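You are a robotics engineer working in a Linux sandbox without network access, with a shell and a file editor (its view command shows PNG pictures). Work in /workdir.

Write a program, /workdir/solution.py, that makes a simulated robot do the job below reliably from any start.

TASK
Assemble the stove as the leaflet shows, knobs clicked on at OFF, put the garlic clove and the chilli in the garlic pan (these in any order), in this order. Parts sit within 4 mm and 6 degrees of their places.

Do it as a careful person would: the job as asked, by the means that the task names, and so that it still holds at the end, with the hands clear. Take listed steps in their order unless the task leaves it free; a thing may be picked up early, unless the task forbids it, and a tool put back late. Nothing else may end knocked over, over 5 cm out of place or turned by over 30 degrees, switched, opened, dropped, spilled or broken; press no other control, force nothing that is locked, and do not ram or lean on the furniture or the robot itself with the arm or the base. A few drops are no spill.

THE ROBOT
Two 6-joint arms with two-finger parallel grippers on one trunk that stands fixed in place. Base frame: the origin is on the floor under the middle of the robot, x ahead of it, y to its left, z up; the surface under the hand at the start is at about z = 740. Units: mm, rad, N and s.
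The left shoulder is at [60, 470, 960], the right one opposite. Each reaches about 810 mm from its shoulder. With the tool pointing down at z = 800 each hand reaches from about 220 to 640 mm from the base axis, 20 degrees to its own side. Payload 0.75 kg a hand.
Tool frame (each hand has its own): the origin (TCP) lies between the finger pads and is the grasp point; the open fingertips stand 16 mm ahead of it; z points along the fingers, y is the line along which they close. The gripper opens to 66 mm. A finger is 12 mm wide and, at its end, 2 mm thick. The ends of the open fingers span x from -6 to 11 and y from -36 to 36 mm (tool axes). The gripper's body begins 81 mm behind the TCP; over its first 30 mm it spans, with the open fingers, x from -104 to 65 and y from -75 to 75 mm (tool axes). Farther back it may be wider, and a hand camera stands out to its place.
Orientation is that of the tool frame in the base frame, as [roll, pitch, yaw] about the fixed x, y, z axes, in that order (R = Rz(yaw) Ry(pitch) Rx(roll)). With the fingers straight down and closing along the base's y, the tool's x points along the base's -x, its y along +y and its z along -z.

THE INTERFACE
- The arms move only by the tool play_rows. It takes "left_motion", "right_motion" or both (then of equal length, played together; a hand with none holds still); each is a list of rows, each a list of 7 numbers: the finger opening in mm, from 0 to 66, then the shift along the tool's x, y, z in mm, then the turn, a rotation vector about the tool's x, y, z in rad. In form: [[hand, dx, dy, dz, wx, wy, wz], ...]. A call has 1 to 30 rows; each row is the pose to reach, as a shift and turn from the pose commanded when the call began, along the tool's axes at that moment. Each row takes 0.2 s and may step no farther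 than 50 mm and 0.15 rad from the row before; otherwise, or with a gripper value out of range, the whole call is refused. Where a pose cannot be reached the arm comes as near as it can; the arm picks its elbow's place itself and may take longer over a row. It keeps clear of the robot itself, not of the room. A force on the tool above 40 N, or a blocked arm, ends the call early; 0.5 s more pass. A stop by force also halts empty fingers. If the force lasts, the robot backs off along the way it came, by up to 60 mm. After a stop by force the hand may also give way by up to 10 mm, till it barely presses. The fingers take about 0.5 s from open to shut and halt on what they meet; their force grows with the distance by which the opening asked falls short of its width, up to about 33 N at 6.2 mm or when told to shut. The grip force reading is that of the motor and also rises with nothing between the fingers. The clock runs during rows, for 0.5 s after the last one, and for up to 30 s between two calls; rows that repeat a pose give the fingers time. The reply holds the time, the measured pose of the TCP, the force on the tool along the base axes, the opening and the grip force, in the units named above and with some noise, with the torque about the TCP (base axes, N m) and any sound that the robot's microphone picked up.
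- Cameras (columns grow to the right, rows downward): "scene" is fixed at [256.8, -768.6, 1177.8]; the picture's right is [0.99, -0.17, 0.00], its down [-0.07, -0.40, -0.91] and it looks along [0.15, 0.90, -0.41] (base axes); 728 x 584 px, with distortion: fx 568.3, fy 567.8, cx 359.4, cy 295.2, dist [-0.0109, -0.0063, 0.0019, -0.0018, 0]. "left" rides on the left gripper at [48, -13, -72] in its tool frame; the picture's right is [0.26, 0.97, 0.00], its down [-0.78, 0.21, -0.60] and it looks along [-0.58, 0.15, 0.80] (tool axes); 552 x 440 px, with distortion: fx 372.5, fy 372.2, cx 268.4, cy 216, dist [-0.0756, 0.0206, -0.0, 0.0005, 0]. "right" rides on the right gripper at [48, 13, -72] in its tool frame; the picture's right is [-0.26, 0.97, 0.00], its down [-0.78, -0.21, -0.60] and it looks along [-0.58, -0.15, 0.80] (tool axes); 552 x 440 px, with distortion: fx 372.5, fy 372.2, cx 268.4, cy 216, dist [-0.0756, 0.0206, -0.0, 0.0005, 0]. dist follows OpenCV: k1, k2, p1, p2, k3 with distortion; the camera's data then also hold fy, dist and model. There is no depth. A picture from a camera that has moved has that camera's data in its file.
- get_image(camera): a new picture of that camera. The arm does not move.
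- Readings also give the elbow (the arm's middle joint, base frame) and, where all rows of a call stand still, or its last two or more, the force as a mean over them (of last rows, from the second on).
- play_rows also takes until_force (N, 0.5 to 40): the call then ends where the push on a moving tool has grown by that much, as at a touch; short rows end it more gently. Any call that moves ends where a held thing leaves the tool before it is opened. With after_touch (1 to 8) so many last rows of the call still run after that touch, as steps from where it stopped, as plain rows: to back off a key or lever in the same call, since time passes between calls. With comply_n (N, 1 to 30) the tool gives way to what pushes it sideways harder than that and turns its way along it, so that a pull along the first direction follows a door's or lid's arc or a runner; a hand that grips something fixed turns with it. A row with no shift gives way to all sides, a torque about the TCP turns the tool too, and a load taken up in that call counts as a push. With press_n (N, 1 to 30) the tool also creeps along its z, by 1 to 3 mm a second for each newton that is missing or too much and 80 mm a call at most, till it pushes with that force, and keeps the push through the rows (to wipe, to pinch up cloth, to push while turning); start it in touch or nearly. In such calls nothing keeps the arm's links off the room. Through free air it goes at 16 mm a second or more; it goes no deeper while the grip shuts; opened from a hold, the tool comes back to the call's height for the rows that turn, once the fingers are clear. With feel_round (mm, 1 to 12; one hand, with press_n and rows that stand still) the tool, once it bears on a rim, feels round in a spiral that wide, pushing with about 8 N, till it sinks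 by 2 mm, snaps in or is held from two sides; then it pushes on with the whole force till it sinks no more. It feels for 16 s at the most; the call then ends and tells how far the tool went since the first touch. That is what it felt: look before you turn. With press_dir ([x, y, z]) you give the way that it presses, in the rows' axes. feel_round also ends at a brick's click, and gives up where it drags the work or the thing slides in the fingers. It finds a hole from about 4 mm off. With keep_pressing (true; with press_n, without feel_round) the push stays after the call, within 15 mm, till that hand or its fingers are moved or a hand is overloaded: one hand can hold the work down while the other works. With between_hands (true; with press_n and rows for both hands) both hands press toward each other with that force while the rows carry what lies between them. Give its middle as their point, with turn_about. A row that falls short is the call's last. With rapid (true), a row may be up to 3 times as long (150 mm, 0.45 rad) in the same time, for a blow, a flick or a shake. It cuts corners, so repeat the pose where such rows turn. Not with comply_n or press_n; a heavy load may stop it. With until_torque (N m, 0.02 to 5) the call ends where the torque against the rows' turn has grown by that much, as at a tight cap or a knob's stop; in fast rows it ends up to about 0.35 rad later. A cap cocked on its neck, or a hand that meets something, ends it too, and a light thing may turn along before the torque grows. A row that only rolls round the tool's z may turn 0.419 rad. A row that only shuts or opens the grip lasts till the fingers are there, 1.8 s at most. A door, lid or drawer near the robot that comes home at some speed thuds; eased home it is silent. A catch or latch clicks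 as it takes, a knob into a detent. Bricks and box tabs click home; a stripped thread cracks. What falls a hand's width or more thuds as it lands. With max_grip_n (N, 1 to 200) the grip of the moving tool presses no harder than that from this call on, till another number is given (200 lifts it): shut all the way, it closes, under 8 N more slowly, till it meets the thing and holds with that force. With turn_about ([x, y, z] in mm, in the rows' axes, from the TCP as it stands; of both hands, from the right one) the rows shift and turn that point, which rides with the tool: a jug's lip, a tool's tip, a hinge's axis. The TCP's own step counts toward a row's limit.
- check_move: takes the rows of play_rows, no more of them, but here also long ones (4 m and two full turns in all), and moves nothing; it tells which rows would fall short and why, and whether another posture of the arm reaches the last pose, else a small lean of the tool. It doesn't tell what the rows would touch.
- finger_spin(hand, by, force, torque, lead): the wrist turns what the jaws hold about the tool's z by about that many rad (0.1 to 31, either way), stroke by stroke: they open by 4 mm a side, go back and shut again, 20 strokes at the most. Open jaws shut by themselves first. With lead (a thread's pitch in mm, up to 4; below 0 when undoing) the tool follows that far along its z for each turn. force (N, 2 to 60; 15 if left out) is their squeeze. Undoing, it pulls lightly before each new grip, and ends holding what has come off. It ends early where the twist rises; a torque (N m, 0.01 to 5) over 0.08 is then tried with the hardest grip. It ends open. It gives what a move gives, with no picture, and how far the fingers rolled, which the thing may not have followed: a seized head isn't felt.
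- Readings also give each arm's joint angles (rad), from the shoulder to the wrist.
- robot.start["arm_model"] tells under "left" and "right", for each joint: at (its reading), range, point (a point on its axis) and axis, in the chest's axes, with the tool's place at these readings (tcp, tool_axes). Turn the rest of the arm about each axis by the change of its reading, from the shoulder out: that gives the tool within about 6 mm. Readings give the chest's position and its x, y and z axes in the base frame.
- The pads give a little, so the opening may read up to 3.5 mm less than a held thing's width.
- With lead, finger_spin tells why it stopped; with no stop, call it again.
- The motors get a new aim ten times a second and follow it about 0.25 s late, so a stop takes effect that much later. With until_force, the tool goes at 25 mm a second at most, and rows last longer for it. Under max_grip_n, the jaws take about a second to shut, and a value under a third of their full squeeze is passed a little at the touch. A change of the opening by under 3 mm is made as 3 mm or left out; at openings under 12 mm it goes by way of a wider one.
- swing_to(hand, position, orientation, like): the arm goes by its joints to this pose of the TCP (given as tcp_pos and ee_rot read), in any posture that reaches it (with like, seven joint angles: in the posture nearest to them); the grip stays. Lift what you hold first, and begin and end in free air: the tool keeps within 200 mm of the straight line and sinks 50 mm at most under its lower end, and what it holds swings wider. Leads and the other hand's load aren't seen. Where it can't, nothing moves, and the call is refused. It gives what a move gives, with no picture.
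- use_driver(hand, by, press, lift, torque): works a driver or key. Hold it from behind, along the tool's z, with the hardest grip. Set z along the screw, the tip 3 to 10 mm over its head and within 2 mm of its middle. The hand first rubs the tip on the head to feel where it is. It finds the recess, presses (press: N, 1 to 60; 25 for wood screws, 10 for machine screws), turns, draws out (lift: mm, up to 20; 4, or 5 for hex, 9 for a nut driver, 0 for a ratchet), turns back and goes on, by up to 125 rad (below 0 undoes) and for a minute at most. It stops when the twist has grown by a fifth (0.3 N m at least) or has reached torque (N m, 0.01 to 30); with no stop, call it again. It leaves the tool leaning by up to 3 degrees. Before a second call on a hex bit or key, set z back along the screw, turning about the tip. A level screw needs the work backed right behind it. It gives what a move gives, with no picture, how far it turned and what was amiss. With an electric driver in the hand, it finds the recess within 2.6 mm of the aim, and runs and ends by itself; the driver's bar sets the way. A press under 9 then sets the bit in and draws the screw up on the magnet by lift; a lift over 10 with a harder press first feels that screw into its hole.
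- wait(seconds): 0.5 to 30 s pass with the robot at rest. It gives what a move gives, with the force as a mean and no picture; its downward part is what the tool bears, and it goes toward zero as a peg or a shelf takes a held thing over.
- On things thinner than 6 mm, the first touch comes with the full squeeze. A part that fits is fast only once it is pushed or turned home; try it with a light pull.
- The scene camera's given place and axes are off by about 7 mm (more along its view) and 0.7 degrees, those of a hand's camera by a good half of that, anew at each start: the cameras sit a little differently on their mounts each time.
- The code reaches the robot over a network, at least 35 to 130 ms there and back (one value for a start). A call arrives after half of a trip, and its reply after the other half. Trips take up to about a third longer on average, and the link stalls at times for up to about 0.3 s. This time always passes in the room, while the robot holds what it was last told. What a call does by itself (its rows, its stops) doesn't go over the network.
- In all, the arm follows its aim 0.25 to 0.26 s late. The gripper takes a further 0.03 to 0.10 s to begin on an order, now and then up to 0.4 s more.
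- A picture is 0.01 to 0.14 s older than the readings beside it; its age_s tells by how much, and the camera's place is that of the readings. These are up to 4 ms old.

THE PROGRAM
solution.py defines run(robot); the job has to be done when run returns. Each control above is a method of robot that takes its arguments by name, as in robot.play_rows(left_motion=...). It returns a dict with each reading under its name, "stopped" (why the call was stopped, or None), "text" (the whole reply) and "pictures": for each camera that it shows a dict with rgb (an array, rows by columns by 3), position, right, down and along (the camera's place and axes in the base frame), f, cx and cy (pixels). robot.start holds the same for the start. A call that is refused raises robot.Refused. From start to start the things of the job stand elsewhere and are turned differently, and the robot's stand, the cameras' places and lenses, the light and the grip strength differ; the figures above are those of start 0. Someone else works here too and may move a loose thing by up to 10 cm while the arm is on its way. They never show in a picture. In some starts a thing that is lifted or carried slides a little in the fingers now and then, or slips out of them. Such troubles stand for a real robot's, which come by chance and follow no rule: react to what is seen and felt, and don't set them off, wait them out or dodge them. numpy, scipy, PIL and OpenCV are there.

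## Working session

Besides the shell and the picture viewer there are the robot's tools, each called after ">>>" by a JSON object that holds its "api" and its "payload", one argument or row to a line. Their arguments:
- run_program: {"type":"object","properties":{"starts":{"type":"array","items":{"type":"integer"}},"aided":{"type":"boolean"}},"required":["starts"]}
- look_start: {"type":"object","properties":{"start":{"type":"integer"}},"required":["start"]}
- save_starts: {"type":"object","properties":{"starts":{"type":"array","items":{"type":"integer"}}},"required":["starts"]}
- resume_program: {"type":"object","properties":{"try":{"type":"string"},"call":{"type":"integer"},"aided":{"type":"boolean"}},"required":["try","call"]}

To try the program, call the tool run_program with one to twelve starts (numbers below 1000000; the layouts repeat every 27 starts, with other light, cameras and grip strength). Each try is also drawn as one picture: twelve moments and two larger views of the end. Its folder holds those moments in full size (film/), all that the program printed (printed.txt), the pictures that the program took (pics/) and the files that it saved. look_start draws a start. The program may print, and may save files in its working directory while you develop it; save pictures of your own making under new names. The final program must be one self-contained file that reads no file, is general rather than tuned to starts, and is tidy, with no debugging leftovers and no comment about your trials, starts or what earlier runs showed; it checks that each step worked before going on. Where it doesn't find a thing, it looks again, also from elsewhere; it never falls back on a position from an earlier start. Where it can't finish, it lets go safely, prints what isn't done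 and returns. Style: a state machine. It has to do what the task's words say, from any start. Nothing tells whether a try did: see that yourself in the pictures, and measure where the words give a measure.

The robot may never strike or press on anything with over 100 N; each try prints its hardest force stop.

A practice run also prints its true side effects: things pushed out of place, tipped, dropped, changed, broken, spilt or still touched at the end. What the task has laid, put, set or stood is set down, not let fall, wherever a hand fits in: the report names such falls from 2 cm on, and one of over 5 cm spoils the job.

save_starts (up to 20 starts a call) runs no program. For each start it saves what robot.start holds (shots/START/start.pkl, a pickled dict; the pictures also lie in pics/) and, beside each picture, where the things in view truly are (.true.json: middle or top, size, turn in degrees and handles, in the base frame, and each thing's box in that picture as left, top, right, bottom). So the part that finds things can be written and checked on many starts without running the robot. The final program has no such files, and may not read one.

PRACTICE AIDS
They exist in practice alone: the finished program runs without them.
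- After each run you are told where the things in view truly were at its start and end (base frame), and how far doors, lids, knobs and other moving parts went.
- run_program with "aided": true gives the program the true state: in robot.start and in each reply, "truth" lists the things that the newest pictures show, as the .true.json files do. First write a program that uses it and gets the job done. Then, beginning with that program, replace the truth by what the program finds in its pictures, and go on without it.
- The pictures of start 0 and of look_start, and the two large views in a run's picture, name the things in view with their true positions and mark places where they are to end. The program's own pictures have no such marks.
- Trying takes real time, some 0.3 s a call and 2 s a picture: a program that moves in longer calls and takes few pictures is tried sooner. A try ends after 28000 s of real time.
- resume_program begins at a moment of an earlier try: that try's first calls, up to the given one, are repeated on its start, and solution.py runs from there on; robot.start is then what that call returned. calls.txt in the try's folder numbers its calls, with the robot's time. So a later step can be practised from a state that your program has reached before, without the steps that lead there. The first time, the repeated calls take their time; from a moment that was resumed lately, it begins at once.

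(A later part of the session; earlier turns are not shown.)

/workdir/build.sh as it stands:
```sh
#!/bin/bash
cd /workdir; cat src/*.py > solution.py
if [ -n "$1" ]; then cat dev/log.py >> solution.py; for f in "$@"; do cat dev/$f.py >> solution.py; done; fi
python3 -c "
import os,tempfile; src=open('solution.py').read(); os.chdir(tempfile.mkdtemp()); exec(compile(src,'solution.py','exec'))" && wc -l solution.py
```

```bash
cd /workdir && for s in 1001 2 11 19; do echo "== $s"; grep -E "PLAN (large|small) burner head|RELEASE|push|TRY_AGAIN|REVIEW|CHECK|SEEK" runs/042_start$s/out.txt | cut -c1-120 | tail -17; done; awk '/PLAN large burner head/{p=1} p&&/CHECK/{exit} p' runs/042_start1001/out.txt | cut -c1-170
```

```text
== 1001
   CHECK done 0.67
#153 PLAN -> State.REVIEW large burner head on its jet
#154 REVIEW PLAN None
#153 t=305 PLAN large burner head on its jet try 1 left cost 1.5 tilt 8 from (-81.4 -320.0 744.1|-0.2 -0.1 -0) to (35.0 
   RELEASE tips 799.8 height 1.2 lowest 0.7
   CHECK done 0.22
#183 PLAN -> State.REVIEW small burner head on its jet
#184 REVIEW PLAN None
#183 t=352 PLAN small burner head on its jet try 1 right cost 2.1 tilt 9 from (258.7 -481.3 744.3|-0.2 -0.1 -0) to (-102
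#201 t=385 PLAN small burner head on its jet try 2 left cost 0.6 tilt 0 from (-100.9 -194.1 810.0|0.0 0.0 45) to (35.0 -
   RELEASE tips 801.5 height 7.6 lowest 5.2
   CHECK done 0.08
#227 PLAN -> State.REVIEW large burner cap on its head
#228 REVIEW PLAN (35.8 -130.0 784.6|-0.4 0.0 60)
   CHECK done 0.25
#279 PLAN -> State.REVIEW None
#280 REVIEW FINISH (34.7 129.6 821.7|-0.1 -1.8 75)
== 2
   CHECK done 0.85
#157 PLAN -> State.REVIEW large burner head on its jet
#158 REVIEW PLAN None
#157 t=314 PLAN large burner head on its jet try 1 left cost 1.5 tilt 8 from (-81.2 -319.6 744.3|-0.2 -0.2 -0) to (35.0 
   RELEASE tips 799.7 height 5.4 lowest 5.0
   CHECK done 0.19
#186 PLAN -> State.REVIEW small burner head on its jet
#187 REVIEW PLAN None
#186 t=360 PLAN small burner head on its jet try 1 right cost 2.1 tilt 9 from (258.9 -481.5 744.1|-0.2 -0.0 -0) to (-102
#202 t=392 PLAN small burner head on its jet try 2 left cost 0.6 tilt 0 from (-101.7 -193.7 810.0|0.0 0.0 45) to (35.0 -
   RELEASE tips 798.8 height 7.1 lowest 7.5
   CHECK done 0.16
#230 PLAN -> State.REVIEW large burner cap on its head
#231 REVIEW PLAN (35.6 -130.5 784.8|-0.3 0.0 60)
   CHECK done 0.30
#286 PLAN -> State.REVIEW None
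#287 REVIEW FINISH (35.1 129.7 822.2|-0.5 -1.7 75)
== 11
   CHECK done 0.66
#157 PLAN -> State.REVIEW large burner head on its jet
#158 REVIEW PLAN None
#157 t=299 PLAN large burner head on its jet try 1 left cost 0.9 tilt 0 from (-91.8 -305.7 744.2|0.2 -0.2 0) to (35.0 13
   RELEASE tips 799.2 height 7.3 lowest 7.3
   CHECK done 0.25
#185 PLAN -> State.REVIEW small burner head on its jet
#186 REVIEW PLAN None
#185 t=339 PLAN small burner head on its jet try 1 right cost 3.1 tilt 33 from (248.5 -465.7 743.3|-0.1 -0.1 -0) to (-10
#202 t=371 PLAN small burner head on its jet try 2 left cost 0.6 tilt 0 from (-101.6 -193.9 810.0|0.0 0.0 45) to (35.0 -
   RELEASE tips 799.6 height 5.8 lowest 5.4
   CHECK done 0.19
#232 PLAN -> State.REVIEW large burner cap on its head
#233 REVIEW PLAN (35.6 -130.6 785.1|-0.3 -0.1 60)
   CHECK done 0.28
#287 PLAN -> State.REVIEW None
#288 REVIEW FINISH (35.3 129.9 822.3|-0.9 -1.5 -75)
== 19
   CHECK done 0.68
#156 PLAN -> State.REVIEW large burner head on its jet
#157 REVIEW PLAN None
#156 t=310 PLAN large burner head on its jet try 1 left cost 0.9 tilt 0 from (-104.7 -310.0 744.5|-0.1 -0.1 -0) to (35.0
   RELEASE tips 798.4 height 8.3 lowest 9.0
   CHECK done 0.15
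#183 PLAN -> State.REVIEW small burner head on its jet
#184 REVIEW PLAN None
#183 t=352 PLAN small burner head on its jet try 1 right cost 2.7 tilt 26 from (217.2 -503.6 744.0|-0.1 -0.0 -0) to (-10
#202 t=387 PLAN small burner head on its jet try 2 left cost 0.6 tilt 0 from (-101.1 -194.4 810.0|0.0 0.0 45) to (35.0 -
   RELEASE tips 799.8 height 5.9 lowest 5.2
   CHECK done 0.16
#229 PLAN -> State.REVIEW large burner cap on its head
#230 REVIEW PLAN (34.4 -129.4 784.8|1.0 -0.6 60)
   CHECK done 0.26
#285 PLAN -> State.REVIEW None
#286 REVIEW FINISH (35.0 128.9 822.0|-1.1 -0.9 -75)
#153 t=305 PLAN large burner head on its jet try 1 left cost 1.5 tilt 8 from (-81.4 -320.0 744.1|-0.2 -0.1 -0) to (35.0 130.0 784.6|0.0 0.0 60) 
   #155 track d[0. 0. 0.] 0.91 (-82.4 -320.6 744.8|-0.0 0.4 -0) was (0.9 0.7 -0.7|-0.2 -0.1 0) T(-84 -320 766|0 -90)
   #162 grasp CARRY w 53.5 7.4 (0.0 1.4 -3.7|0.1 -0.1 0)
   #166 load d[0. 0. 0.] 0.72  slid (0.3 0.7 -4.0|0.6 1.3 0) at (35.1 129.2 833.4|-0.7 1.1 60) T(35 129 854|1 -30) w 53.5
     #168 bring 32: (0.9 0.2 32.6|-0.1 -0.1 0) [4.4, -0.2, -2.4]
   #169 load d[0. 0. 0.] 0.74  slid (0.0 0.9 -4.2|0.9 0.7 0) at (35.2 129.5 817.4|0.4 -0.1 60) T(35 129 839|1 -30) w 53.5
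     #170 bring 29: (-0.6 -0.2 29.7|0.1 0.1 -0) [1.8, -0.4, 1.3]
     #171 bring 23: (0.5 0.2 23.9|-0.1 0.0 0) [1.8, 0.5, 1.7]
     #172 bring 19: (0.1 0.4 20.4|-0.2 0.0 0) [1.6, -0.1, 0.4]
     #173 bring 15: (1.1 -0.3 16.6|-0.2 0.1 -0) [-1.6, -0.9, 0.7]
     #174 bring 11: (0.5 0.2 11.6|-0.3 0.1 0) [0.8, -0.3, 1.0]
     #175 bring 7: (0.2 0.5 7.2|-0.1 -0.0 -0) [-0.1, 1.0, 0.2]
     #176 bring 3: (0.3 0.3 4.0|-0.1 0.1 -0) [0.2, -0.2, 0.4]
     #177 bring 0: (1.2 0.1 0.9|-0.2 0.1 0) [-0.4, 1.1, 1.4]
     #178 bring -3: (0.6 -0.0 0.8|0.0 0.1 0) [1.6, 1.5, -2.4]
   #179 load d[0. 0. 0.] 0.81  slid (-0.0 0.5 -4.1|1.0 1.8 0) at (35.6 129.2 785.8|-0.9 0.7 60) T(35 129 807|0 -30) w 53.5
   RELEASE tips 799.8 height 1.2 lowest 0.7
   #183 track d[0. 0. 0.] 0.94 (35.5 129.8 785.3|-0.7 -0.1 60) was (0.1 -0.6 -0.7|0.0 0.0 -0) T(35 129 807|0 -30)
```

```bash
cd /workdir && ./build.sh && cp -r src /tmp/src_v40 && cp solution.py /tmp/solution_v40.py && diff /tmp/solution_v39.py solution.py; python3 -c "
for s in (411,520,633,742,851,960,1075,1180,1295,1404,1513,1622): print(s,s%27,end='; ')"
```

```text
2009 solution.py
1249c1249
<     The overlap is how far a finger then lies under it.
---
>     The overlap is how far a finger then lies under it. Below the floor, opening fingers would catch on another part.
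1252,1254c1252,1254
<     def __init__(self, pose, entry=0.0, gap=None, overlap=0.0, clicks=False, tolerance=2.8, angle=0.075):
<         self.pose, self.entry, self.gap, self.overlap, self.clicks = pose, entry, gap, overlap, clicks
<         self.tolerance, self.angle, self.exact = tolerance, angle, tolerance < 10
---
>     def __init__(self, pose, entry=0.0, gap=None, overlap=0.0, floor=0.0, clicks=False, tolerance=2.8, angle=0.075):
>         self.pose, self.entry, self.gap, self.overlap, self.floor = pose, entry, gap, overlap, floor
>         self.clicks, self.tolerance, self.angle, self.exact = clicks, tolerance, angle, tolerance < 10
1303c1303,1304
<     steps += [Step(f"{kind.name} on its jet", kind, [Place(burner(side, HEAD_Z), TOP_Z - HEAD_Z, tolerance=6.0)], panel)
---
>     steps += [Step(f"{kind.name} on its jet", kind,
>                    [Place(burner(side, HEAD_Z), TOP_Z - HEAD_Z, floor=BOWL_Z + 7, tolerance=6.0)], panel)
1709a1711,1714
>     def lowest(self):
>         """The height over its goal to which the held thing can go with the fingertips above its place's floor."""
>         return self.move.place.floor - apply(self.over_goal(0.0), TIPS_Z * UP)[2]
> 
1712c1717
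<         arm, tool = self.arm, self.over_goal(height)
---
>         arm, tool = self.arm, self.over_goal(max(height, self.lowest()))
1728c1733
<         if height > 3.5 or np.hypot(*(self.load().pose - self.move.goal)[:2, 3]) > 7:
---
>         if height > max(self.lowest(), 0) + 3.5 or np.hypot(*(self.load().pose - self.move.goal)[:2, 3]) > 7:
1919a1925,1926
>         if self.height() < self.lowest() - 2:
>             self.bring(self.lowest())
1977c1984
<         All open parts are looked at when that step has failed, when the stove is complete and at the end.
---
>         All open parts are looked at when that step has failed, after the heads, after the pan and at the end.
1981c1988
<             due = not coming or coming.tries or coming.covers(step) or done[-1].kind is PAN
---
>             due = not coming or coming.tries or coming.covers(step) or done[-1].kind in (SMALL_HEAD, PAN)
411 6; 520 7; 633 12; 742 13; 851 14; 960 15; 1075 22; 1180 19; 1295 26; 1404 0; 1513 1; 1622 2; 
```

>>> {"api": "run_program", "payload": {
  "starts": [411,520,633,742,851,960,1075,1180,1295,1404,1513,1622]
}}

```text
start 411: the program ran to its end; ended at 1248 s after 669 calls; force stops 0; side effects: none; picture: runs/043_start411/film.png
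truly, at the start (base frame, mm): table stove body middle [386.0, 251.0, 780.0], turned -89.0 degrees; drip bowl middle [580.0, -125.0, 757.0], turned -90.0 degrees; large burner head middle [283.0, -80.0, 766.0], turned -90.0 degrees; large burner cap middle [385.0, -242.0, 749.0], turned -90.0 degrees; pan support middle [553.0, 615.0, 761.0], turned 88.0 degrees; drip bowl middle [408.0, -125.0, 757.0], turned -90.0 degrees; small burner head middle [620.0, -245.0, 766.0], turned -90.0 degrees; small burner cap middle [283.0, -160.0, 749.0], turned -90.0 degrees; pan support middle [351.0, 630.0, 761.0], turned -90.0 degrees; stirring spoon middle [531.0, -308.0, 757.0], turned -90.0 degrees; garlic pan middle [659.0, 187.0, 770.0], turned -93.0 degrees; stove knob middle [283.0, -235.0, 756.0], turned -65.0 degrees; stove knob middle [283.0, -300.0, 756.0], turned -130.0 degrees; garlic clove middle [456.0, -245.0, 753.0], turned -20.0 degrees; pan top [663.0, 250.0, 744.0], turned -93.0 degrees; chilli middle [541.0, -244.0, 752.0], turned 5.0 degrees
truly, at the end (base frame, mm): table stove body middle [386.0, 251.0, 780.0], turned -89.0 degrees; drip bowl middle [423.0, 124.0, 805.0], turned -59.0 degrees; large burner head middle [419.0, 381.0, 807.0], turned -30.0 degrees; large burner cap middle [419.0, 381.0, 827.0], turned -15.0 degrees; pan support middle [423.0, 120.0, 827.0], turned 1.0 degrees; drip bowl middle [419.0, 379.0, 805.0], turned -31.0 degrees; small burner head middle [423.0, 121.0, 807.0], turned -30.0 degrees; small burner cap middle [423.0, 121.0, 827.0], turned -45.0 degrees; pan support middle [418.0, 382.0, 827.0], turned -89.0 degrees; stirring spoon middle [387.0, 251.0, 816.0], turned -89.0 degrees; garlic pan middle [388.0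, 68.0, 874.0], turned -124.0 degrees; stove knob middle [280.0, 380.0, 823.0], turned -89.0 degrees; stove knob middle [283.0, 120.0, 823.0], turned -89.0 degrees; garlic clove middle [415.0, 140.0, 857.0], turned 21.0 degrees; pan top [424.0, 121.0, 848.0], turned -124.0 degrees; chilli middle [414.0, 103.0, 856.0], turned -28.0 degrees
All done.

start 520: the program ran to its end; ended at 1487 s after 744 calls; force stops 0; side effects: none; picture: runs/043_start520/film.png
truly, at the start (base frame, mm): table stove body middle [411.0, 294.0, 780.0], turned -95.0 degrees; drip bowl middle [631.0, -91.0, 757.0], turned -94.0 degrees; large burner head middle [338.0, -25.0, 766.0], turned -94.0 degrees; large burner cap middle [428.0, -194.0, 749.0], turned -94.0 degrees; pan support middle [609.0, 678.0, 761.0], turned -91.0 degrees; drip bowl middle [459.0, -79.0, 757.0], turned -94.0 degrees; small burner head middle [662.0, -214.0, 766.0], turned -94.0 degrees; small burner cap middle [332.0, -105.0, 749.0], turned -94.0 degrees; pan support middle [401.0, 681.0, 761.0], turned -91.0 degrees; stirring spoon middle [568.0, -270.0, 757.0], turned -94.0 degrees; garlic pan middle [714.0, 210.0, 770.0], turned -89.0 degrees; stove knob middle [327.0, -180.0, 756.0], turned -69.0 degrees; stove knob middle [322.0, -244.0, 756.0], turned -134.0 degrees; garlic clove middle [498.0, -202.0, 753.0], turned -24.0 degrees; pan top [713.0, 274.0, 744.0], turned -89.0 degrees; chilli middle [583.0, -207.0, 752.0], turned 1.0 degrees
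truly, at the end (base frame, mm): table stove body middle [411.0, 294.0, 780.0], turned -95.0 degrees; drip bowl middle [458.0, 419.0, 805.0], turned -21.0 degrees; large burner head middle [457.0, 421.0, 807.0], turned -50.0 degrees; large burner cap middle [458.0, 421.0, 827.0], turned -155.0 degrees; pan support middle [435.0, 161.0, 827.0], turned -95.0 degrees; drip bowl middle [435.0, 164.0, 805.0], turned -123.0 degrees; small burner head middle [436.0, 162.0, 807.0], turned -40.0 degrees; small burner cap middle [436.0, 163.0, 827.0], turned -59.0 degrees; pan support middle [457.0, 421.0, 827.0], turned -95.0 degrees; stirring spoon middle [412.0, 294.0, 816.0], turned -94.0 degrees; garlic pan middle [395.0, 112.0, 874.0], turned -128.0 degrees; stove knob middle [318.0, 433.0, 823.0], turned -94.0 degrees; stove knob middle [297.0, 173.0, 823.0], turned -95.0 degrees; garlic clove middle [416.0, 184.0, 856.0], turned 49.0 degrees; pan top [435.0, 162.0, 848.0], turned -128.0 degrees; chilli middle [452.0, 156.0, 856.0], turned 71.0 degrees
All done.

start 633: the program ran to its end; ended at 1310 s after 684 calls; force stops 0; side effects: none; picture: runs/043_start633/film.png
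truly, at the start (base frame, mm): table stove body middle [359.0, 227.0, 780.0], turned -91.0 degrees; drip bowl middle [580.0, -125.0, 757.0], turned -90.0 degrees; large burner head middle [283.0, -80.0, 766.0], turned -90.0 degrees; large burner cap middle [385.0, -242.0, 749.0], turned -90.0 degrees; pan support middle [563.0, 610.0, 761.0], turned -93.0 degrees; drip bowl middle [408.0, -125.0, 757.0], turned -90.0 degrees; small burner head middle [620.0, -245.0, 766.0], turned -90.0 degrees; small burner cap middle [283.0, -160.0, 749.0], turned -90.0 degrees; pan support middle [355.0, 619.0, 761.0], turned -93.0 degrees; stirring spoon middle [531.0, -308.0, 757.0], turned -90.0 degrees; garlic pan middle [659.0, 186.0, 770.0], turned -89.0 degrees; stove knob middle [283.0, -235.0, 756.0], turned -65.0 degrees; stove knob middle [283.0, -300.0, 756.0], turned -130.0 degrees; garlic clove middle [456.0, -245.0, 753.0], turned -20.0 degrees; pan top [657.0, 250.0, 744.0], turned -89.0 degrees; chilli middle [541.0, -244.0, 752.0], turned 5.0 degrees
truly, at the end (base frame, mm): table stove body middle [359.0, 227.0, 780.0], turned -91.0 degrees; drip bowl middle [396.0, 354.0, 805.0], turned -31.0 degrees; pan support middle [396.0, 356.0, 827.0], turned -90.0 degrees; drip bowl middle [393.0, 99.0, 805.0], turned -119.0 degrees; small burner head middle [392.0, 96.0, 807.0], turned -31.0 degrees; small burner cap middle [392.0, 96.0, 827.0], turned -45.0 degrees; pan support middle [393.0, 97.0, 827.0], turned 179.0 degrees; stirring spoon middle [359.0, 226.0, 816.0], turned -90.0 degrees; garlic pan middle [356.0, 43.0, 874.0], turned -124.0 degrees; stove knob middle [257.0, 358.0, 823.0], turned -91.0 degrees; stove knob middle [254.0, 98.0, 823.0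], turned -91.0 degrees; garlic clove middle [388.0, 118.0, 857.0], turned 22.0 degrees; pan top [392.0, 96.0, 848.0], turned -124.0 degrees; chilli middle [383.0, 80.0, 856.0], turned -30.0 degrees; dishcloth middle [364.0, -553.0, 753.0], its own corners [[505.0, -520.0, 741.0], [444.0, -665.0, 741.0], [248.0, -548.0, 741.0], [300.0, -392.0, 741.0]], 41% lying open; grate tray middle [459.0, 615.0, 746.0], turned -93.0 degrees
All done.

start 742: the program ran to its end; ended at 1461 s after 813 calls; force stops 1, the hardest at 44 N; side effects: none; picture: runs/043_start742/film.png
truly, at the start (base frame, mm): table stove body middle [434.0, 195.0, 780.0], turned -87.0 degrees; drip bowl middle [631.0, -195.0, 757.0], turned -93.0 degrees; large burner head middle [337.0, -133.0, 766.0], turned -93.0 degrees; large burner cap middle [430.0, -300.0, 749.0], turned -93.0 degrees; pan support middle [611.0, 577.0, 761.0], turned -91.0 degrees; drip bowl middle [459.0, -185.0, 757.0], turned -93.0 degrees; small burner head middle [664.0, -317.0, 766.0], turned -93.0 degrees; small burner cap middle [332.0, -212.0, 749.0], turned -93.0 degrees; pan support middle [403.0, 581.0, 761.0], turned -91.0 degrees; stirring spoon middle [571.0, -375.0, 757.0], turned -93.0 degrees; garlic pan middle [709.0, 134.0, 770.0], turned -86.0 degrees; stove knob middle [328.0, -287.0, 756.0], turned -68.0 degrees; stove knob middle [324.0, -352.0, 756.0], turned -133.0 degrees; garlic clove middle [500.0, -307.0, 753.0], turned -23.0 degrees; pan top [704.0, 198.0, 744.0], turned -86.0 degrees; chilli middle [585.0, -311.0, 752.0], turned 2.0 degrees
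truly, at the end (base frame, mm): table stove body middle [434.0, 195.0, 780.0], turned -87.0 degrees; drip bowl middle [477.0, 66.0, 805.0], turned -80.0 degrees; pan support middle [476.0, 65.0, 827.0], turned -177.0 degrees; small burner head middle [475.0, 66.0, 807.0], turned -29.0 degrees; small burner cap middle [475.0, 66.0, 827.0], turned -64.0 degrees; pan support middle [464.0, 326.0, 827.0], turned -87.0 degrees; stirring spoon middle [434.0, 195.0, 816.0], turned -87.0 degrees; garlic pan middle [442.0, 13.0, 874.0], turned -122.0 degrees; stove knob middle [324.0, 320.0, 823.0], turned -87.0 degrees; garlic clove middle [474.0, 89.0, 857.0], turned 8.0 degrees; pan top [476.0, 67.0, 848.0], turned -122.0 degrees; chilli middle [465.0, 50.0, 856.0], turned -37.0 degrees; dishcloth middle [414.0, -603.0, 753.0], its own corners [[555.0, -569.0, 741.0], [495.0, -714.0, 741.0], [299.0, -598.0, 741.0], [350.0, -442.0, 741.0]], 41% lying open; grate tray middle [507.0, 579.0, 746.0], turned -91.0 degrees; burner parts tray middle [503.0, -252.0, 746.0], turned -93.0 degrees
All done.

start 851: the program ran to its end; ended at 1401 s after 758 calls; force stops 0; side effects: none; picture: runs/043_start851/film.png
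truly, at the start (base frame, mm): table stove body middle [409.0, 279.0, 780.0], turned -91.0 degrees; drip bowl middle [634.0, -98.0, 757.0], turned -93.0 degrees; large burner head middle [340.0, -37.0, 766.0], turned -93.0 degrees; large burner cap middle [433.0, -205.0, 749.0], turned -93.0 degrees; pan support middle [606.0, 653.0, 761.0], turned -90.0 degrees; drip bowl middle [463.0, -89.0, 757.0], turned -93.0 degrees; small burner head middle [668.0, -220.0, 766.0], turned -93.0 degrees; small burner cap middle [336.0, -117.0, 749.0], turned -93.0 degrees; pan support middle [398.0, 652.0, 761.0], turned -90.0 degrees; stirring spoon middle [575.0, -278.0, 757.0], turned -93.0 degrees; garlic pan middle [710.0, 230.0, 770.0], turned -94.0 degrees; stove knob middle [332.0, -192.0, 756.0], turned -68.0 degrees; stove knob middle [329.0, -257.0, 756.0], turned -133.0 degrees; garlic clove middle [504.0, -211.0, 753.0], turned -23.0 degrees; pan top [715.0, 294.0, 744.0], turned -94.0 degrees; chilli middle [589.0, -214.0, 752.0], turned 2.0 degrees
truly, at the end (base frame, mm): table stove body middle [409.0, 279.0, 780.0], turned -91.0 degrees; drip bowl middle [443.0, 150.0, 805.0], turned -125.0 degrees; large burner cap middle [446.0, 408.0, 827.0], turned -153.0 degrees; pan support middle [442.0, 147.0, 827.0], turned 179.0 degrees; drip bowl middle [445.0, 410.0, 805.0], turned 52.0 degrees; pan support middle [447.0, 409.0, 827.0], turned -91.0 degrees; stirring spoon middle [409.0, 280.0, 816.0], turned -90.0 degrees; garlic pan middle [403.0, 95.0, 874.0], turned -127.0 degrees; stove knob middle [306.0, 410.0, 823.0], turned -91.0 degrees; stove knob middle [303.0, 150.0, 823.0], turned -90.0 degrees; garlic clove middle [437.0, 172.0, 857.0],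 turned 20.0 degrees; pan top [441.0, 147.0, 848.0], turned -127.0 degrees; chilli middle [428.0, 135.0, 856.0], turned -45.0 degrees; dishcloth middle [414.0, -503.0, 753.0], its own corners [[555.0, -470.0, 741.0], [494.0, -615.0, 741.0], [298.0, -498.0, 741.0], [350.0, -342.0, 741.0]], 41% lying open; grate tray middle [502.0, 653.0, 746.0], turned -90.0 degrees; burner parts tray middle [506.0, -156.0, 746.0], turned -93.0 degrees
All done.

start 960: the program ran to its end; ended at 946 s after 454 calls; force stops 0; side effects: none; picture: runs/043_start960/film.png
truly, at the start (base frame, mm): table stove body middle [460.0, 276.0, 780.0], turned -91.0 degrees; drip bowl middle [633.0, -109.0, 757.0], turned -90.0 degrees; large burner head middle [336.0, -64.0, 766.0], turned -90.0 degrees; large burner cap middle [438.0, -226.0, 749.0], turned -90.0 degrees; pan support middle [611.0, 679.0, 761.0], turned -92.0 degrees; drip bowl middle [461.0, -109.0, 757.0], turned -90.0 degrees; small burner head middle [673.0, -229.0, 766.0], turned -90.0 degrees; small burner cap middle [336.0, -144.0, 749.0], turned -90.0 degrees; pan support middle [403.0, 687.0, 761.0], turned -92.0 degrees; stirring spoon middle [583.0, -292.0, 757.0], turned -90.0 degrees; garlic pan middle [707.0, 241.0, 770.0], turned -90.0 degrees; stove knob middle [336.0, -219.0, 756.0], turned -65.0 degrees; stove knob middle [336.0, -284.0, 756.0], turned -130.0 degrees; garlic clove middle [509.0, -229.0, 753.0], turned -20.0 degrees; pan top [707.0, 305.0, 744.0], turned -90.0 degrees; chilli middle [594.0, -227.0, 752.0], turned 5.0 degrees
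truly, at the end (base frame, mm): table stove body middle [460.0, 276.0, 780.0], turned -91.0 degrees; drip bowl middle [496.0, 147.0, 805.0], turned -73.0 degrees; large burner head middle [497.0, 405.0, 807.0], turned -30.0 degrees; large burner cap middle [497.0, 406.0, 827.0], turned -165.0 degrees; pan support middle [765.0, 554.0, 764.0], turned 174.0 degrees; drip bowl middle [497.0, 403.0, 805.0], turned -44.0 degrees; small burner head middle [493.0, 145.0, 807.0], turned -31.0 degrees; small burner cap middle [493.0, 144.0, 827.0], turned 165.0 degrees; pan support middle [495.0, 404.0, 827.0], turned -91.0 degrees; stirring spoon middle [583.0, -292.0, 757.0], turned -90.0 degrees; garlic pan middle [708.0, 239.0, 770.0], turned -90.0 degrees; stove knob middle [336.0, -219.0, 756.0], turned -65.0 degrees; stove knob middle [336.0, -284.0, 756.0], turned -130.0 degrees; garlic clove middle [509.0, -229.0, 753.0], turned -20.0 degrees; pan top [708.0, 303.0, 744.0], turned -90.0 degrees; chilli middle [594.0, -228.0, 752.0], turned 5.0 degrees
Not done: pan support over the small burner; knob on the large burner's spindle; knob on the small burner's spindle; spoon in its rest; pan on the small burner; garlic clove in the pan; chilli in the pan

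start 1075: the program ran to its end; ended at 1417 s after 712 calls; force stops 0; side effects: none; picture: runs/043_start1075/film.png
truly, at the start (base frame, mm): table stove body middle [411.0, 298.0, 780.0], turned -87.0 degrees; drip bowl middle [630.0, -75.0, 757.0], turned -90.0 degrees; large burner head middle [333.0, -30.0, 766.0], turned -90.0 degrees; large burner cap middle [435.0, -192.0, 749.0], turned -90.0 degrees; pan support middle [609.0, 680.0, 761.0], turned -90.0 degrees; drip bowl middle [458.0, -75.0, 757.0], turned -90.0 degrees; small burner head middle [670.0, -195.0, 766.0], turned -90.0 degrees; small burner cap middle [333.0, -110.0, 749.0], turned -90.0 degrees; pan support middle [401.0, 680.0, 761.0], turned -90.0 degrees; stirring spoon middle [581.0, -258.0, 757.0], turned -90.0 degrees; garlic pan middle [710.0, 226.0, 770.0], turned -90.0 degrees; stove knob middle [333.0, -185.0, 756.0], turned -65.0 degrees; stove knob middle [333.0, -250.0, 756.0], turned -130.0 degrees; garlic clove middle [506.0, -195.0, 753.0], turned -20.0 degrees; pan top [710.0, 290.0, 744.0], turned -90.0 degrees; chilli middle [591.0, -194.0, 752.0], turned 5.0 degrees
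truly, at the end (base frame, mm): table stove body middle [411.0, 298.0, 780.0], turned -87.0 degrees; drip bowl middle [454.0, 172.0, 805.0], turned -73.0 degrees; large burner head middle [439.0, 429.0, 807.0], turned -31.0 degrees; large burner cap middle [439.0, 430.0, 827.0], turned -165.0 degrees; pan support middle [455.0, 170.0, 827.0], turned -177.0 degrees; drip bowl middle [439.0, 427.0, 805.0], turned -47.0 degrees; small burner head middle [454.0, 170.0, 807.0], turned -27.0 degrees; small burner cap middle [455.0, 170.0, 827.0], turned -59.0 degrees; pan support middle [438.0, 430.0, 827.0], turned -177.0 degrees; stirring spoon middle [411.0, 298.0, 816.0], turned -86.0 degrees; garlic pan middle [418.0, 116.0, 874.0], turned -123.0 degrees; stove knob middle [300.0, 421.0, 823.0], turned -86.0 degrees; stove knob middle [315.0, 162.0, 823.0], turned -87.0 degrees; garlic clove middle [449.0, 189.0, 857.0], turned 26.0 degrees; pan top [453.0, 169.0, 848.0], turned -123.0 degrees; chilli middle [451.0, 151.0, 856.0], turned -9.0 degrees
All done.

start 1180: the program ran to its end; ended at 1227 s after 674 calls; force stops 0; side effects: none; picture: runs/043_start1180/film.png
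truly, at the start (base frame, mm): table stove body middle [432.0, 283.0, 780.0], turned -89.0 degrees; drip bowl middle [628.0, -93.0, 757.0], turned -94.0 degrees; large burner head middle [335.0, -29.0, 766.0], turned -94.0 degrees; large burner cap middle [426.0, -198.0, 749.0], turned -94.0 degrees; pan support middle [597.0, 675.0, 761.0], turned -95.0 degrees; drip bowl middle [457.0, -82.0, 757.0], turned -94.0 degrees; small burner head middle [661.0, -216.0, 766.0], turned -94.0 degrees; small burner cap middle [330.0, -109.0, 749.0], turned -94.0 degrees; pan support middle [390.0, 692.0, 761.0], turned -95.0 degrees; stirring spoon middle [567.0, -273.0, 757.0], turned -94.0 degrees; garlic pan middle [709.0, 250.0, 770.0], turned -94.0 degrees; stove knob middle [325.0, -184.0, 756.0], turned -69.0 degrees; stove knob middle [321.0, -249.0, 756.0], turned -134.0 degrees; garlic clove middle [496.0, -205.0, 753.0], turned -24.0 degrees; pan top [713.0, 314.0, 744.0], turned -94.0 degrees; chilli middle [582.0, -209.0, 752.0], turned 1.0 degrees
truly, at the end (base frame, mm): table stove body middle [432.0, 283.0, 780.0], turned -89.0 degrees; drip bowl middle [473.0, 153.0, 805.0], turned -65.0 degrees; large burner head middle [465.0, 414.0, 807.0], turned -33.0 degrees; large burner cap middle [465.0, 413.0, 827.0], turned -170.0 degrees; pan support middle [471.0, 154.0, 827.0], turned -179.0 degrees; drip bowl middle [464.0, 413.0, 805.0], turned -48.0 degrees; small burner head middle [471.0, 154.0, 807.0], turned -33.0 degrees; small burner cap middle [471.0, 153.0, 827.0], turned -64.0 degrees; pan support middle [464.0, 414.0, 827.0], turned -89.0 degrees; stirring spoon middle [432.0, 284.0, 816.0], turned -88.0 degrees; garlic pan middle [435.0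, 102.0, 874.0], turned -125.0 degrees; stove knob middle [325.0, 411.0, 823.0], turned -89.0 degrees; stove knob middle [331.0, 151.0, 823.0], turned -88.0 degrees; garlic clove middle [463.0, 184.0, 856.0], turned 11.0 degrees; pan top [472.0, 154.0, 848.0], turned -125.0 degrees; chilli middle [458.0, 138.0, 856.0], turned -42.0 degrees
All done.

start 1295: the program ran to its end; ended at 1435 s after 709 calls; force stops 0; side effects: none; picture: runs/043_start1295/film.png
truly, at the start (base frame, mm): table stove body middle [431.0, 299.0, 780.0], turned -89.0 degrees; drip bowl middle [632.0, -88.0, 757.0], turned -93.0 degrees; large burner head middle [338.0, -28.0, 766.0], turned -93.0 degrees; large burner cap middle [432.0, -195.0, 749.0], turned -93.0 degrees; pan support middle [610.0, 679.0, 761.0], turned -92.0 degrees; drip bowl middle [460.0, -79.0, 757.0], turned -93.0 degrees; small burner head middle [666.0, -210.0, 766.0], turned -93.0 degrees; small burner cap middle [334.0, -108.0, 749.0], turned -93.0 degrees; pan support middle [402.0, 688.0, 761.0], turned -92.0 degrees; stirring spoon middle [574.0, -268.0, 757.0], turned -93.0 degrees; garlic pan middle [710.0, 228.0, 770.0], turned -93.0 degrees; stove knob middle [330.0, -183.0, 756.0], turned -68.0 degrees; stove knob middle [327.0, -248.0, 756.0], turned -133.0 degrees; garlic clove middle [502.0, -202.0, 753.0], turned -23.0 degrees; pan top [713.0, 292.0, 744.0], turned -93.0 degrees; chilli middle [587.0, -205.0, 752.0], turned 2.0 degrees
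truly, at the end (base frame, mm): table stove body middle [431.0, 299.0, 780.0], turned -89.0 degrees; drip bowl middle [470.0, 170.0, 805.0], turned -69.0 degrees; large burner head middle [465.0, 430.0, 807.0], turned -33.0 degrees; large burner cap middle [465.0, 430.0, 827.0], turned 177.0 degrees; pan support middle [468.0, 171.0, 827.0], turned -179.0 degrees; drip bowl middle [463.0, 432.0, 805.0], turned -48.0 degrees; small burner head middle [468.0, 170.0, 807.0], turned -30.0 degrees; small burner cap middle [469.0, 170.0, 827.0], turned -62.0 degrees; pan support middle [465.0, 430.0, 827.0], turned -89.0 degrees; stirring spoon middle [432.0, 299.0, 816.0], turned -89.0 degrees; garlic pan middle [432.0, 116.0, 874.0], turned -124.0 degrees; stove knob middle [326.0, 428.0, 823.0], turned -89.0 degrees; stove knob middle [329.0, 168.0, 823.0], turned -89.0 degrees; garlic clove middle [456.0, 198.0, 856.0], turned 29.0 degrees; pan top [468.0, 169.0, 848.0], turned -124.0 degrees; chilli middle [485.0, 161.0, 856.0], turned 62.0 degrees
All done.

start 1404: the program ran to its end; ended at 1369 s after 720 calls; force stops 0; side effects: none; picture: runs/043_start1404/film.png
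truly, at the start (base frame, mm): table stove body middle [429.0, 287.0, 780.0], turned -89.0 degrees; drip bowl middle [627.0, -80.0, 757.0], turned -91.0 degrees; large burner head middle [330.0, -31.0, 766.0], turned -91.0 degrees; large burner cap middle [430.0, -194.0, 749.0], turned -91.0 degrees; pan support middle [605.0, 669.0, 761.0], turned -93.0 degrees; drip bowl middle [455.0, -78.0, 757.0], turned -91.0 degrees; small burner head middle [665.0, -200.0, 766.0], turned -91.0 degrees; small burner cap middle [329.0, -111.0, 749.0], turned -91.0 degrees; pan support middle [397.0, 679.0, 761.0], turned -93.0 degrees; stirring spoon middle [575.0, -262.0, 757.0], turned -91.0 degrees; garlic pan middle [717.0, 193.0, 770.0], turned -91.0 degrees; stove knob middle [328.0, -186.0, 756.0], turned -66.0 degrees; stove knob middle [327.0, -251.0, 756.0], turned -131.0 degrees; garlic clove middle [501.0, -198.0, 753.0], turned -21.0 degrees; pan top [717.0, 257.0, 744.0], turned -91.0 degrees; chilli middle [586.0, -198.0, 752.0], turned 4.0 degrees
truly, at the end (base frame, mm): table stove body middle [429.0, 287.0, 780.0], turned -89.0 degrees; drip bowl middle [468.0, 159.0, 805.0], turned -75.0 degrees; large burner head middle [463.0, 417.0, 807.0], turned -30.0 degrees; large burner cap middle [463.0, 417.0, 827.0], turned -24.0 degrees; pan support middle [468.0, 158.0, 827.0], turned -179.0 degrees; drip bowl middle [464.0, 415.0, 805.0], turned -47.0 degrees; small burner head middle [466.0, 157.0, 807.0], turned -28.0 degrees; pan support middle [463.0, 417.0, 827.0], turned -89.0 degrees; stirring spoon middle [429.0, 287.0, 816.0], turned -89.0 degrees; garlic pan middle [429.0, 104.0, 874.0], turned -125.0 degrees; stove knob middle [323.0, 415.0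, 823.0], turned -89.0 degrees; garlic clove middle [462.0, 176.0, 857.0], turned 16.0 degrees; pan top [465.0, 157.0, 848.0], turned -125.0 degrees; chilli middle [453.0, 142.0, 856.0], turned -43.0 degrees; dishcloth middle [414.0, -503.0, 753.0], its own corners [[555.0, -470.0, 741.0], [494.0, -615.0, 741.0], [298.0, -498.0, 741.0], [350.0, -342.0, 741.0]], 41% lying open; grate tray middle [501.0, 674.0, 746.0], turned -93.0 degrees
All done.

start 1513: the program ran to its end; ended at 1324 s after 725 calls; force stops 0; side effects: none; picture: runs/043_start1513/film.png
truly, at the start (base frame, mm): table stove body middle [411.0, 182.0, 780.0], turned -94.0 degrees; drip bowl middle [630.0, -175.0, 757.0], turned -90.0 degrees; large burner head middle [333.0, -130.0, 766.0], turned -90.0 degrees; large burner cap middle [435.0, -292.0, 749.0], turned -90.0 degrees; pan support middle [610.0, 584.0, 761.0], turned -90.0 degrees; drip bowl middle [458.0, -175.0, 757.0], turned -90.0 degrees; small burner head middle [670.0, -295.0, 766.0], turned -90.0 degrees; small burner cap middle [333.0, -210.0, 749.0], turned -90.0 degrees; pan support middle [402.0, 583.0, 761.0], turned -90.0 degrees; stirring spoon middle [581.0, -358.0, 757.0], turned -90.0 degrees; garlic pan middle [706.0, 193.0, 770.0], turned -90.0 degrees; stove knob middle [333.0, -285.0, 756.0], turned -65.0 degrees; stove knob middle [333.0, -350.0, 756.0], turned -130.0 degrees; garlic clove middle [506.0, -295.0, 753.0], turned -20.0 degrees; pan top [705.0, 257.0, 744.0], turned -90.0 degrees; chilli middle [591.0, -293.0, 752.0], turned 5.0 degrees
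truly, at the end (base frame, mm): table stove body middle [411.0, 182.0, 780.0], turned -94.0 degrees; drip bowl middle [439.0, 48.0, 805.0], turned 0.0 degrees; large burner head middle [454.0, 309.0, 807.0], turned -31.0 degrees; pan support middle [438.0, 51.0, 827.0], turned 177.0 degrees; drip bowl middle [454.0, 307.0, 805.0], turned -44.0 degrees; pan support middle [454.0, 309.0, 827.0], turned -93.0 degrees; stirring spoon middle [413.0, 182.0, 816.0], turned -93.0 degrees; garlic pan middle [399.0, 0.0, 874.0], turned -128.0 degrees; stove knob middle [299.0, 59.0, 823.0], turned -94.0 degrees; stove knob middle [315.0, 319.0, 823.0], turned -93.0 degrees; garlic clove middle [439.0, 70.0, 857.0], turned 3.0 degrees; pan top [438.0, 51.0, 848.0], turned -128.0 degrees; chilli middle [451.0, 34.0, 856.0], turned 42.0 degrees; dishcloth middle [414.0, -603.0, 753.0], its own corners [[555.0, -569.0, 741.0], [495.0, -714.0, 741.0], [299.0, -598.0, 741.0], [350.0, -442.0, 741.0]], 41% lying open; grate tray middle [506.0, 584.0, 746.0], turned -90.0 degrees; burner parts tray middle [505.0, -240.0, 746.0], turned -90.0 degrees
All done.

start 1622: the program ran to its end; ended at 1304 s after 685 calls; force stops 1, the hardest at 47 N; side effects: none; picture: runs/043_start1622/film.png
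truly, at the start (base frame, mm): table stove body middle [367.0, 240.0, 780.0], turned -90.0 degrees; drip bowl middle [580.0, -125.0, 757.0], turned -90.0 degrees; large burner head middle [283.0, -80.0, 766.0], turned -90.0 degrees; large burner cap middle [385.0, -242.0, 749.0], turned -90.0 degrees; pan support middle [564.0, 619.0, 761.0], turned -94.0 degrees; drip bowl middle [408.0, -125.0, 757.0], turned -90.0 degrees; small burner head middle [620.0, -245.0, 766.0], turned -90.0 degrees; small burner cap middle [283.0, -160.0, 749.0], turned -90.0 degrees; pan support middle [356.0, 632.0, 761.0], turned -94.0 degrees; stirring spoon middle [531.0, -308.0, 757.0], turned -90.0 degrees; garlic pan middle [662.0, 206.0, 770.0], turned -91.0 degrees; stove knob middle [283.0, -235.0, 756.0], turned -65.0 degrees; stove knob middle [283.0, -300.0, 756.0], turned -130.0 degrees; garlic clove middle [456.0, -245.0, 753.0], turned -20.0 degrees; pan top [663.0, 270.0, 744.0], turned -91.0 degrees; chilli middle [541.0, -243.0, 752.0], turned 5.0 degrees
truly, at the end (base frame, mm): table stove body middle [367.0, 240.0, 780.0], turned -90.0 degrees; drip bowl middle [402.0, 112.0, 805.0], turned -60.0 degrees; large burner head middle [403.0, 369.0, 807.0], turned -30.0 degrees; large burner cap middle [403.0, 370.0, 827.0], turned -15.0 degrees; pan support middle [401.0, 110.0, 827.0], turned 180.0 degrees; drip bowl middle [404.0, 367.0, 805.0], turned -29.0 degrees; small burner head middle [401.0, 109.0, 807.0], turned -30.0 degrees; pan support middle [402.0, 370.0, 827.0], turned -91.0 degrees; stirring spoon middle [367.0, 239.0, 816.0], turned -90.0 degrees; garlic pan middle [363.0, 56.0, 874.0], turned -125.0 degrees; stove knob middle [263.0, 370.0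, 823.0], turned -90.0 degrees; stove knob middle [262.0, 110.0, 823.0], turned -90.0 degrees; garlic clove middle [397.0, 128.0, 857.0], turned 18.0 degrees; pan top [400.0, 109.0, 848.0], turned -125.0 degrees; chilli middle [393.0, 97.0, 855.0], turned -30.0 degrees; dishcloth middle [364.0, -553.0, 753.0], its own corners [[505.0, -519.0, 741.0], [445.0, -665.0, 741.0], [249.0, -548.0, 741.0], [300.0, -392.0, 741.0]], 41% lying open
All done.
```

```bash
cd /workdir; ls runs/043_start960; cat runs/043_start960/printed.txt; tail -60 runs/043_start960/calls.txt | cut -c1-220; ls runs/043_start960/pics | wc -l
```

```text
calls.txt
film
film.png
pics
printed.txt
solution.py
Not done: pan support over the small burner; knob on the large burner's spindle; knob on the small burner's spindle; spoon in its rest; pan on the small burner; garlic clove in the pan; chilli in the pan
395 765.6 s play_rows
396 765.6 s get_image
397 767.4 s play_rows
398 768.4 s play_rows
399 770.0 s play_rows
400 770.9 s play_rows
401 772.3 s play_rows
402 773.9 s play_rows
403 779.8 s play_rows
404 781.6 s play_rows
405 782.4 s swing_to
406 784.6 s play_rows
407 786.2 s play_rows
408 787.0 s swing_to
409 789.7 s play_rows
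410 790.5 s swing_to
411 791.8 s play_rows
412 793.8 s play_rows
413 796.6 s play_rows
414 796.6 s get_image
415 802.4 s play_rows
416 802.5 s get_image
417 810.1 s play_rows
418 810.2 s get_image
419 817.2 s play_rows
420 817.2 s get_image
421 823.4 s play_rows
422 823.5 s get_image
423 828.8 s play_rows
424 828.8 s get_image
425 836.7 s play_rows
426 836.8 s get_image
427 846.8 s play_rows
428 849.2 s play_rows
429 849.2 s get_image
430 856.6 s play_rows
431 856.6 s get_image
432 863.1 s play_rows
433 863.2 s get_image
434 870.1 s play_rows
435 870.2 s get_image
436 880.0 s play_rows
437 880.1 s get_image
438 889.1 s play_rows
439 891.1 s play_rows
440 891.1 s get_image
441 898.2 s play_rows
442 898.2 s get_image
443 904.7 s play_rows
444 904.8 s get_image
445 912.1 s play_rows
446 912.1 s get_image
447 920.7 s play_rows
448 920.7 s get_image
449 930.3 s play_rows
450 931.8 s play_rows
451 931.9 s get_image
452 939.2 s play_rows
453 939.3 s get_image
454 945.5 s play_rows
216
```

View /workdir/runs/043_start960/film.png

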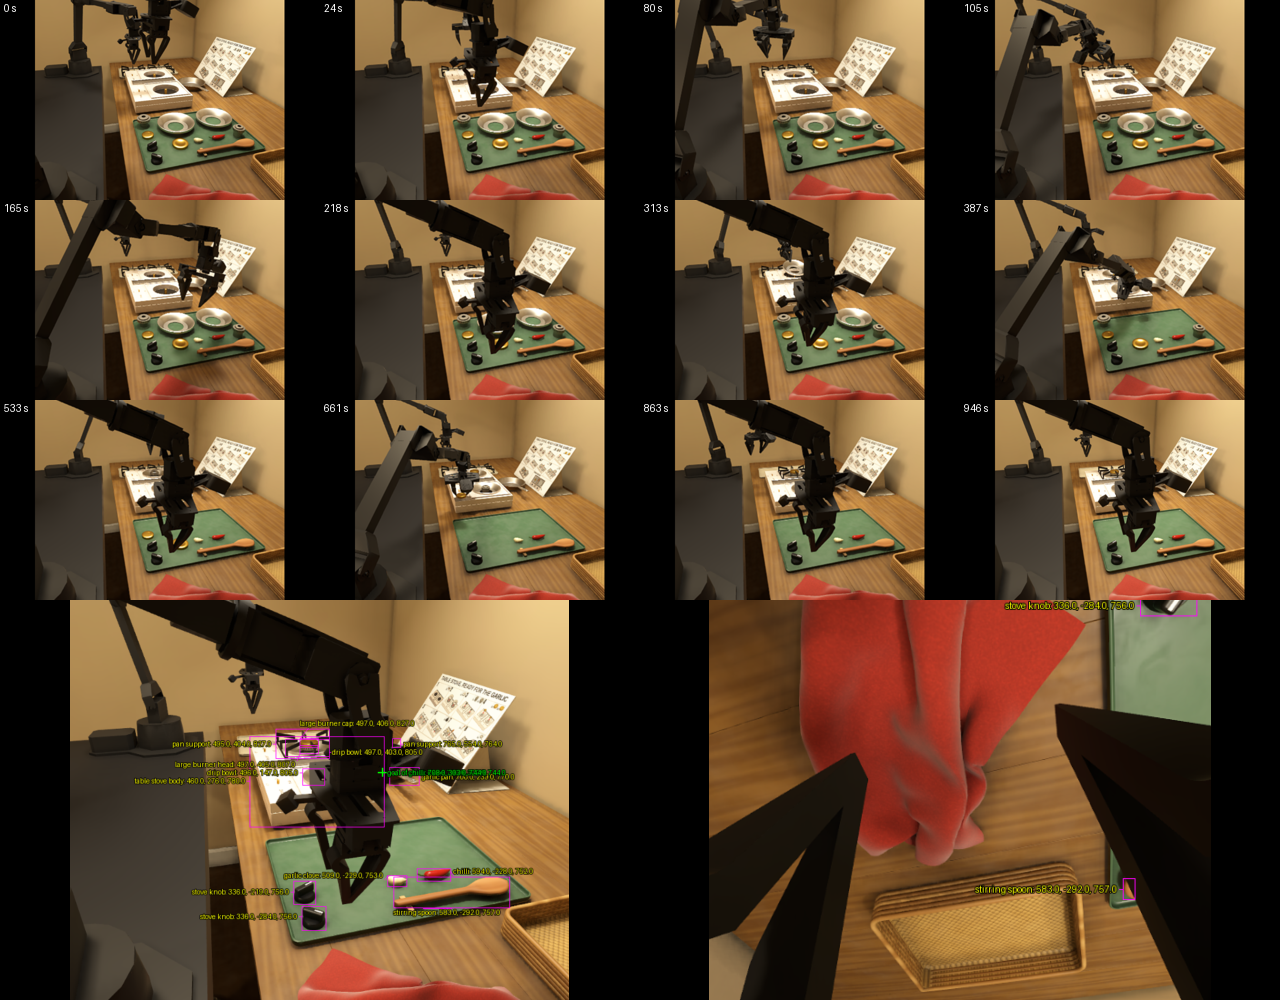

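```bash
cd /workdir; ls runs/043_start960/pics | grep png | tail -48 | tr '\n' ' '; cat /tmp/sheet.py; sed -n 330,396p runs/043_start960/calls.txt | tr '\n' ';'
```

```text
300_left.png 302_left.png 304_left.png 307_right.png 316_right.png 328_left.png 335_left.png 339_left.png 348_left.png 352_left.png 355_left.png 358_right.png 367_right.png 378_left.png 387_left.png 390_left.png 400_left.png 404_left.png 406_left.png 408_left.png 410_left.png 412_left.png 418_left.png 422_left.png 434_left.png 436_left.png 438_left.png 440_left.png 442_left.png 461_left.png 463_left.png 465_left.png 468_left.png 470_left.png 472_left.png 474_left.png 477_left.png 479_left.png 482_left.png 484_left.png 486_left.png 489_left.png 491_left.png 493_left.png 496_left.png 498_left.png 501_left.png 503_left.png import sys,glob
from PIL import Image, ImageDraw
out,d,a,b=sys.argv[1],sys.argv[2],int(sys.argv[3]),int(sys.argv[4])
fs=sorted(glob.glob(d+'/pics/*.png'),key=lambda f:int(f.split('/')[-1].split('_')[0]))[a:b]
W,H,C=int(sys.argv[5]) if len(sys.argv)>5 else 200,0,0
H=W*440//552; C=2000//W
im=Image.new('RGB',(W*C,H*((len(fs)+C-1)//C)))
for i,f in enumerate(fs):
    p=Image.open(f).convert('RGB').resize((W,H))
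    ImageDraw.Draw(p).text((3,3),f.split('/')[-1][:-4],fill=(0,255,255))
    im.paste(p,(i%C*W,i//C*H))
im.save(out); print(len(fs))
330 662.9 s play_rows;331 664.9 s play_rows;332 671.6 s play_rows;333 675.0 s play_rows;334 675.0 s get_image;335 676.3 s play_rows;336 677.2 s play_rows;337 678.2 s play_rows;338 679.8 s play_rows;339 680.8 s play_rows;340 682.1 s play_rows;341 683.7 s play_rows;342 686.5 s play_rows;343 686.5 s get_image;344 687.8 s play_rows;345 688.8 s play_rows;346 688.9 s get_image;347 690.0 s play_rows;348 691.0 s play_rows;349 692.0 s play_rows;350 692.9 s play_rows;351 693.9 s play_rows;352 695.1 s play_rows;353 696.0 s play_rows;354 697.2 s play_rows;355 697.2 s get_image;356 698.9 s play_rows;357 700.9 s play_rows;358 702.7 s play_rows;359 702.8 s get_image;360 706.0 s play_rows;361 706.0 s get_image;362 710.3 s play_rows;363 710.3 s get_image;364 714.6 s play_rows;365 714.7 s get_image;366 718.9 s play_rows;367 719.0 s get_image;368 721.1 s play_rows;369 722.7 s play_rows;370 724.1 s play_rows;371 725.9 s play_rows;372 732.3 s play_rows;373 732.4 s get_image;374 734.1 s play_rows;375 735.0 s play_rows;376 735.1 s get_image;377 736.7 s play_rows;378 737.6 s play_rows;379 738.6 s play_rows;380 739.6 s play_rows;381 740.5 s play_rows;382 741.7 s play_rows;383 742.6 s play_rows;384 743.6 s play_rows;385 745.0 s play_rows;386 747.0 s play_rows;387 749.1 s play_rows;388 749.2 s get_image;389 752.9 s play_rows;390 752.9 s get_image;391 756.2 s play_rows;392 756.3 s get_image;393 759.9 s play_rows;394 759.9 s get_image;395 765.6 s play_rows;396 765.6 s get_image;
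```

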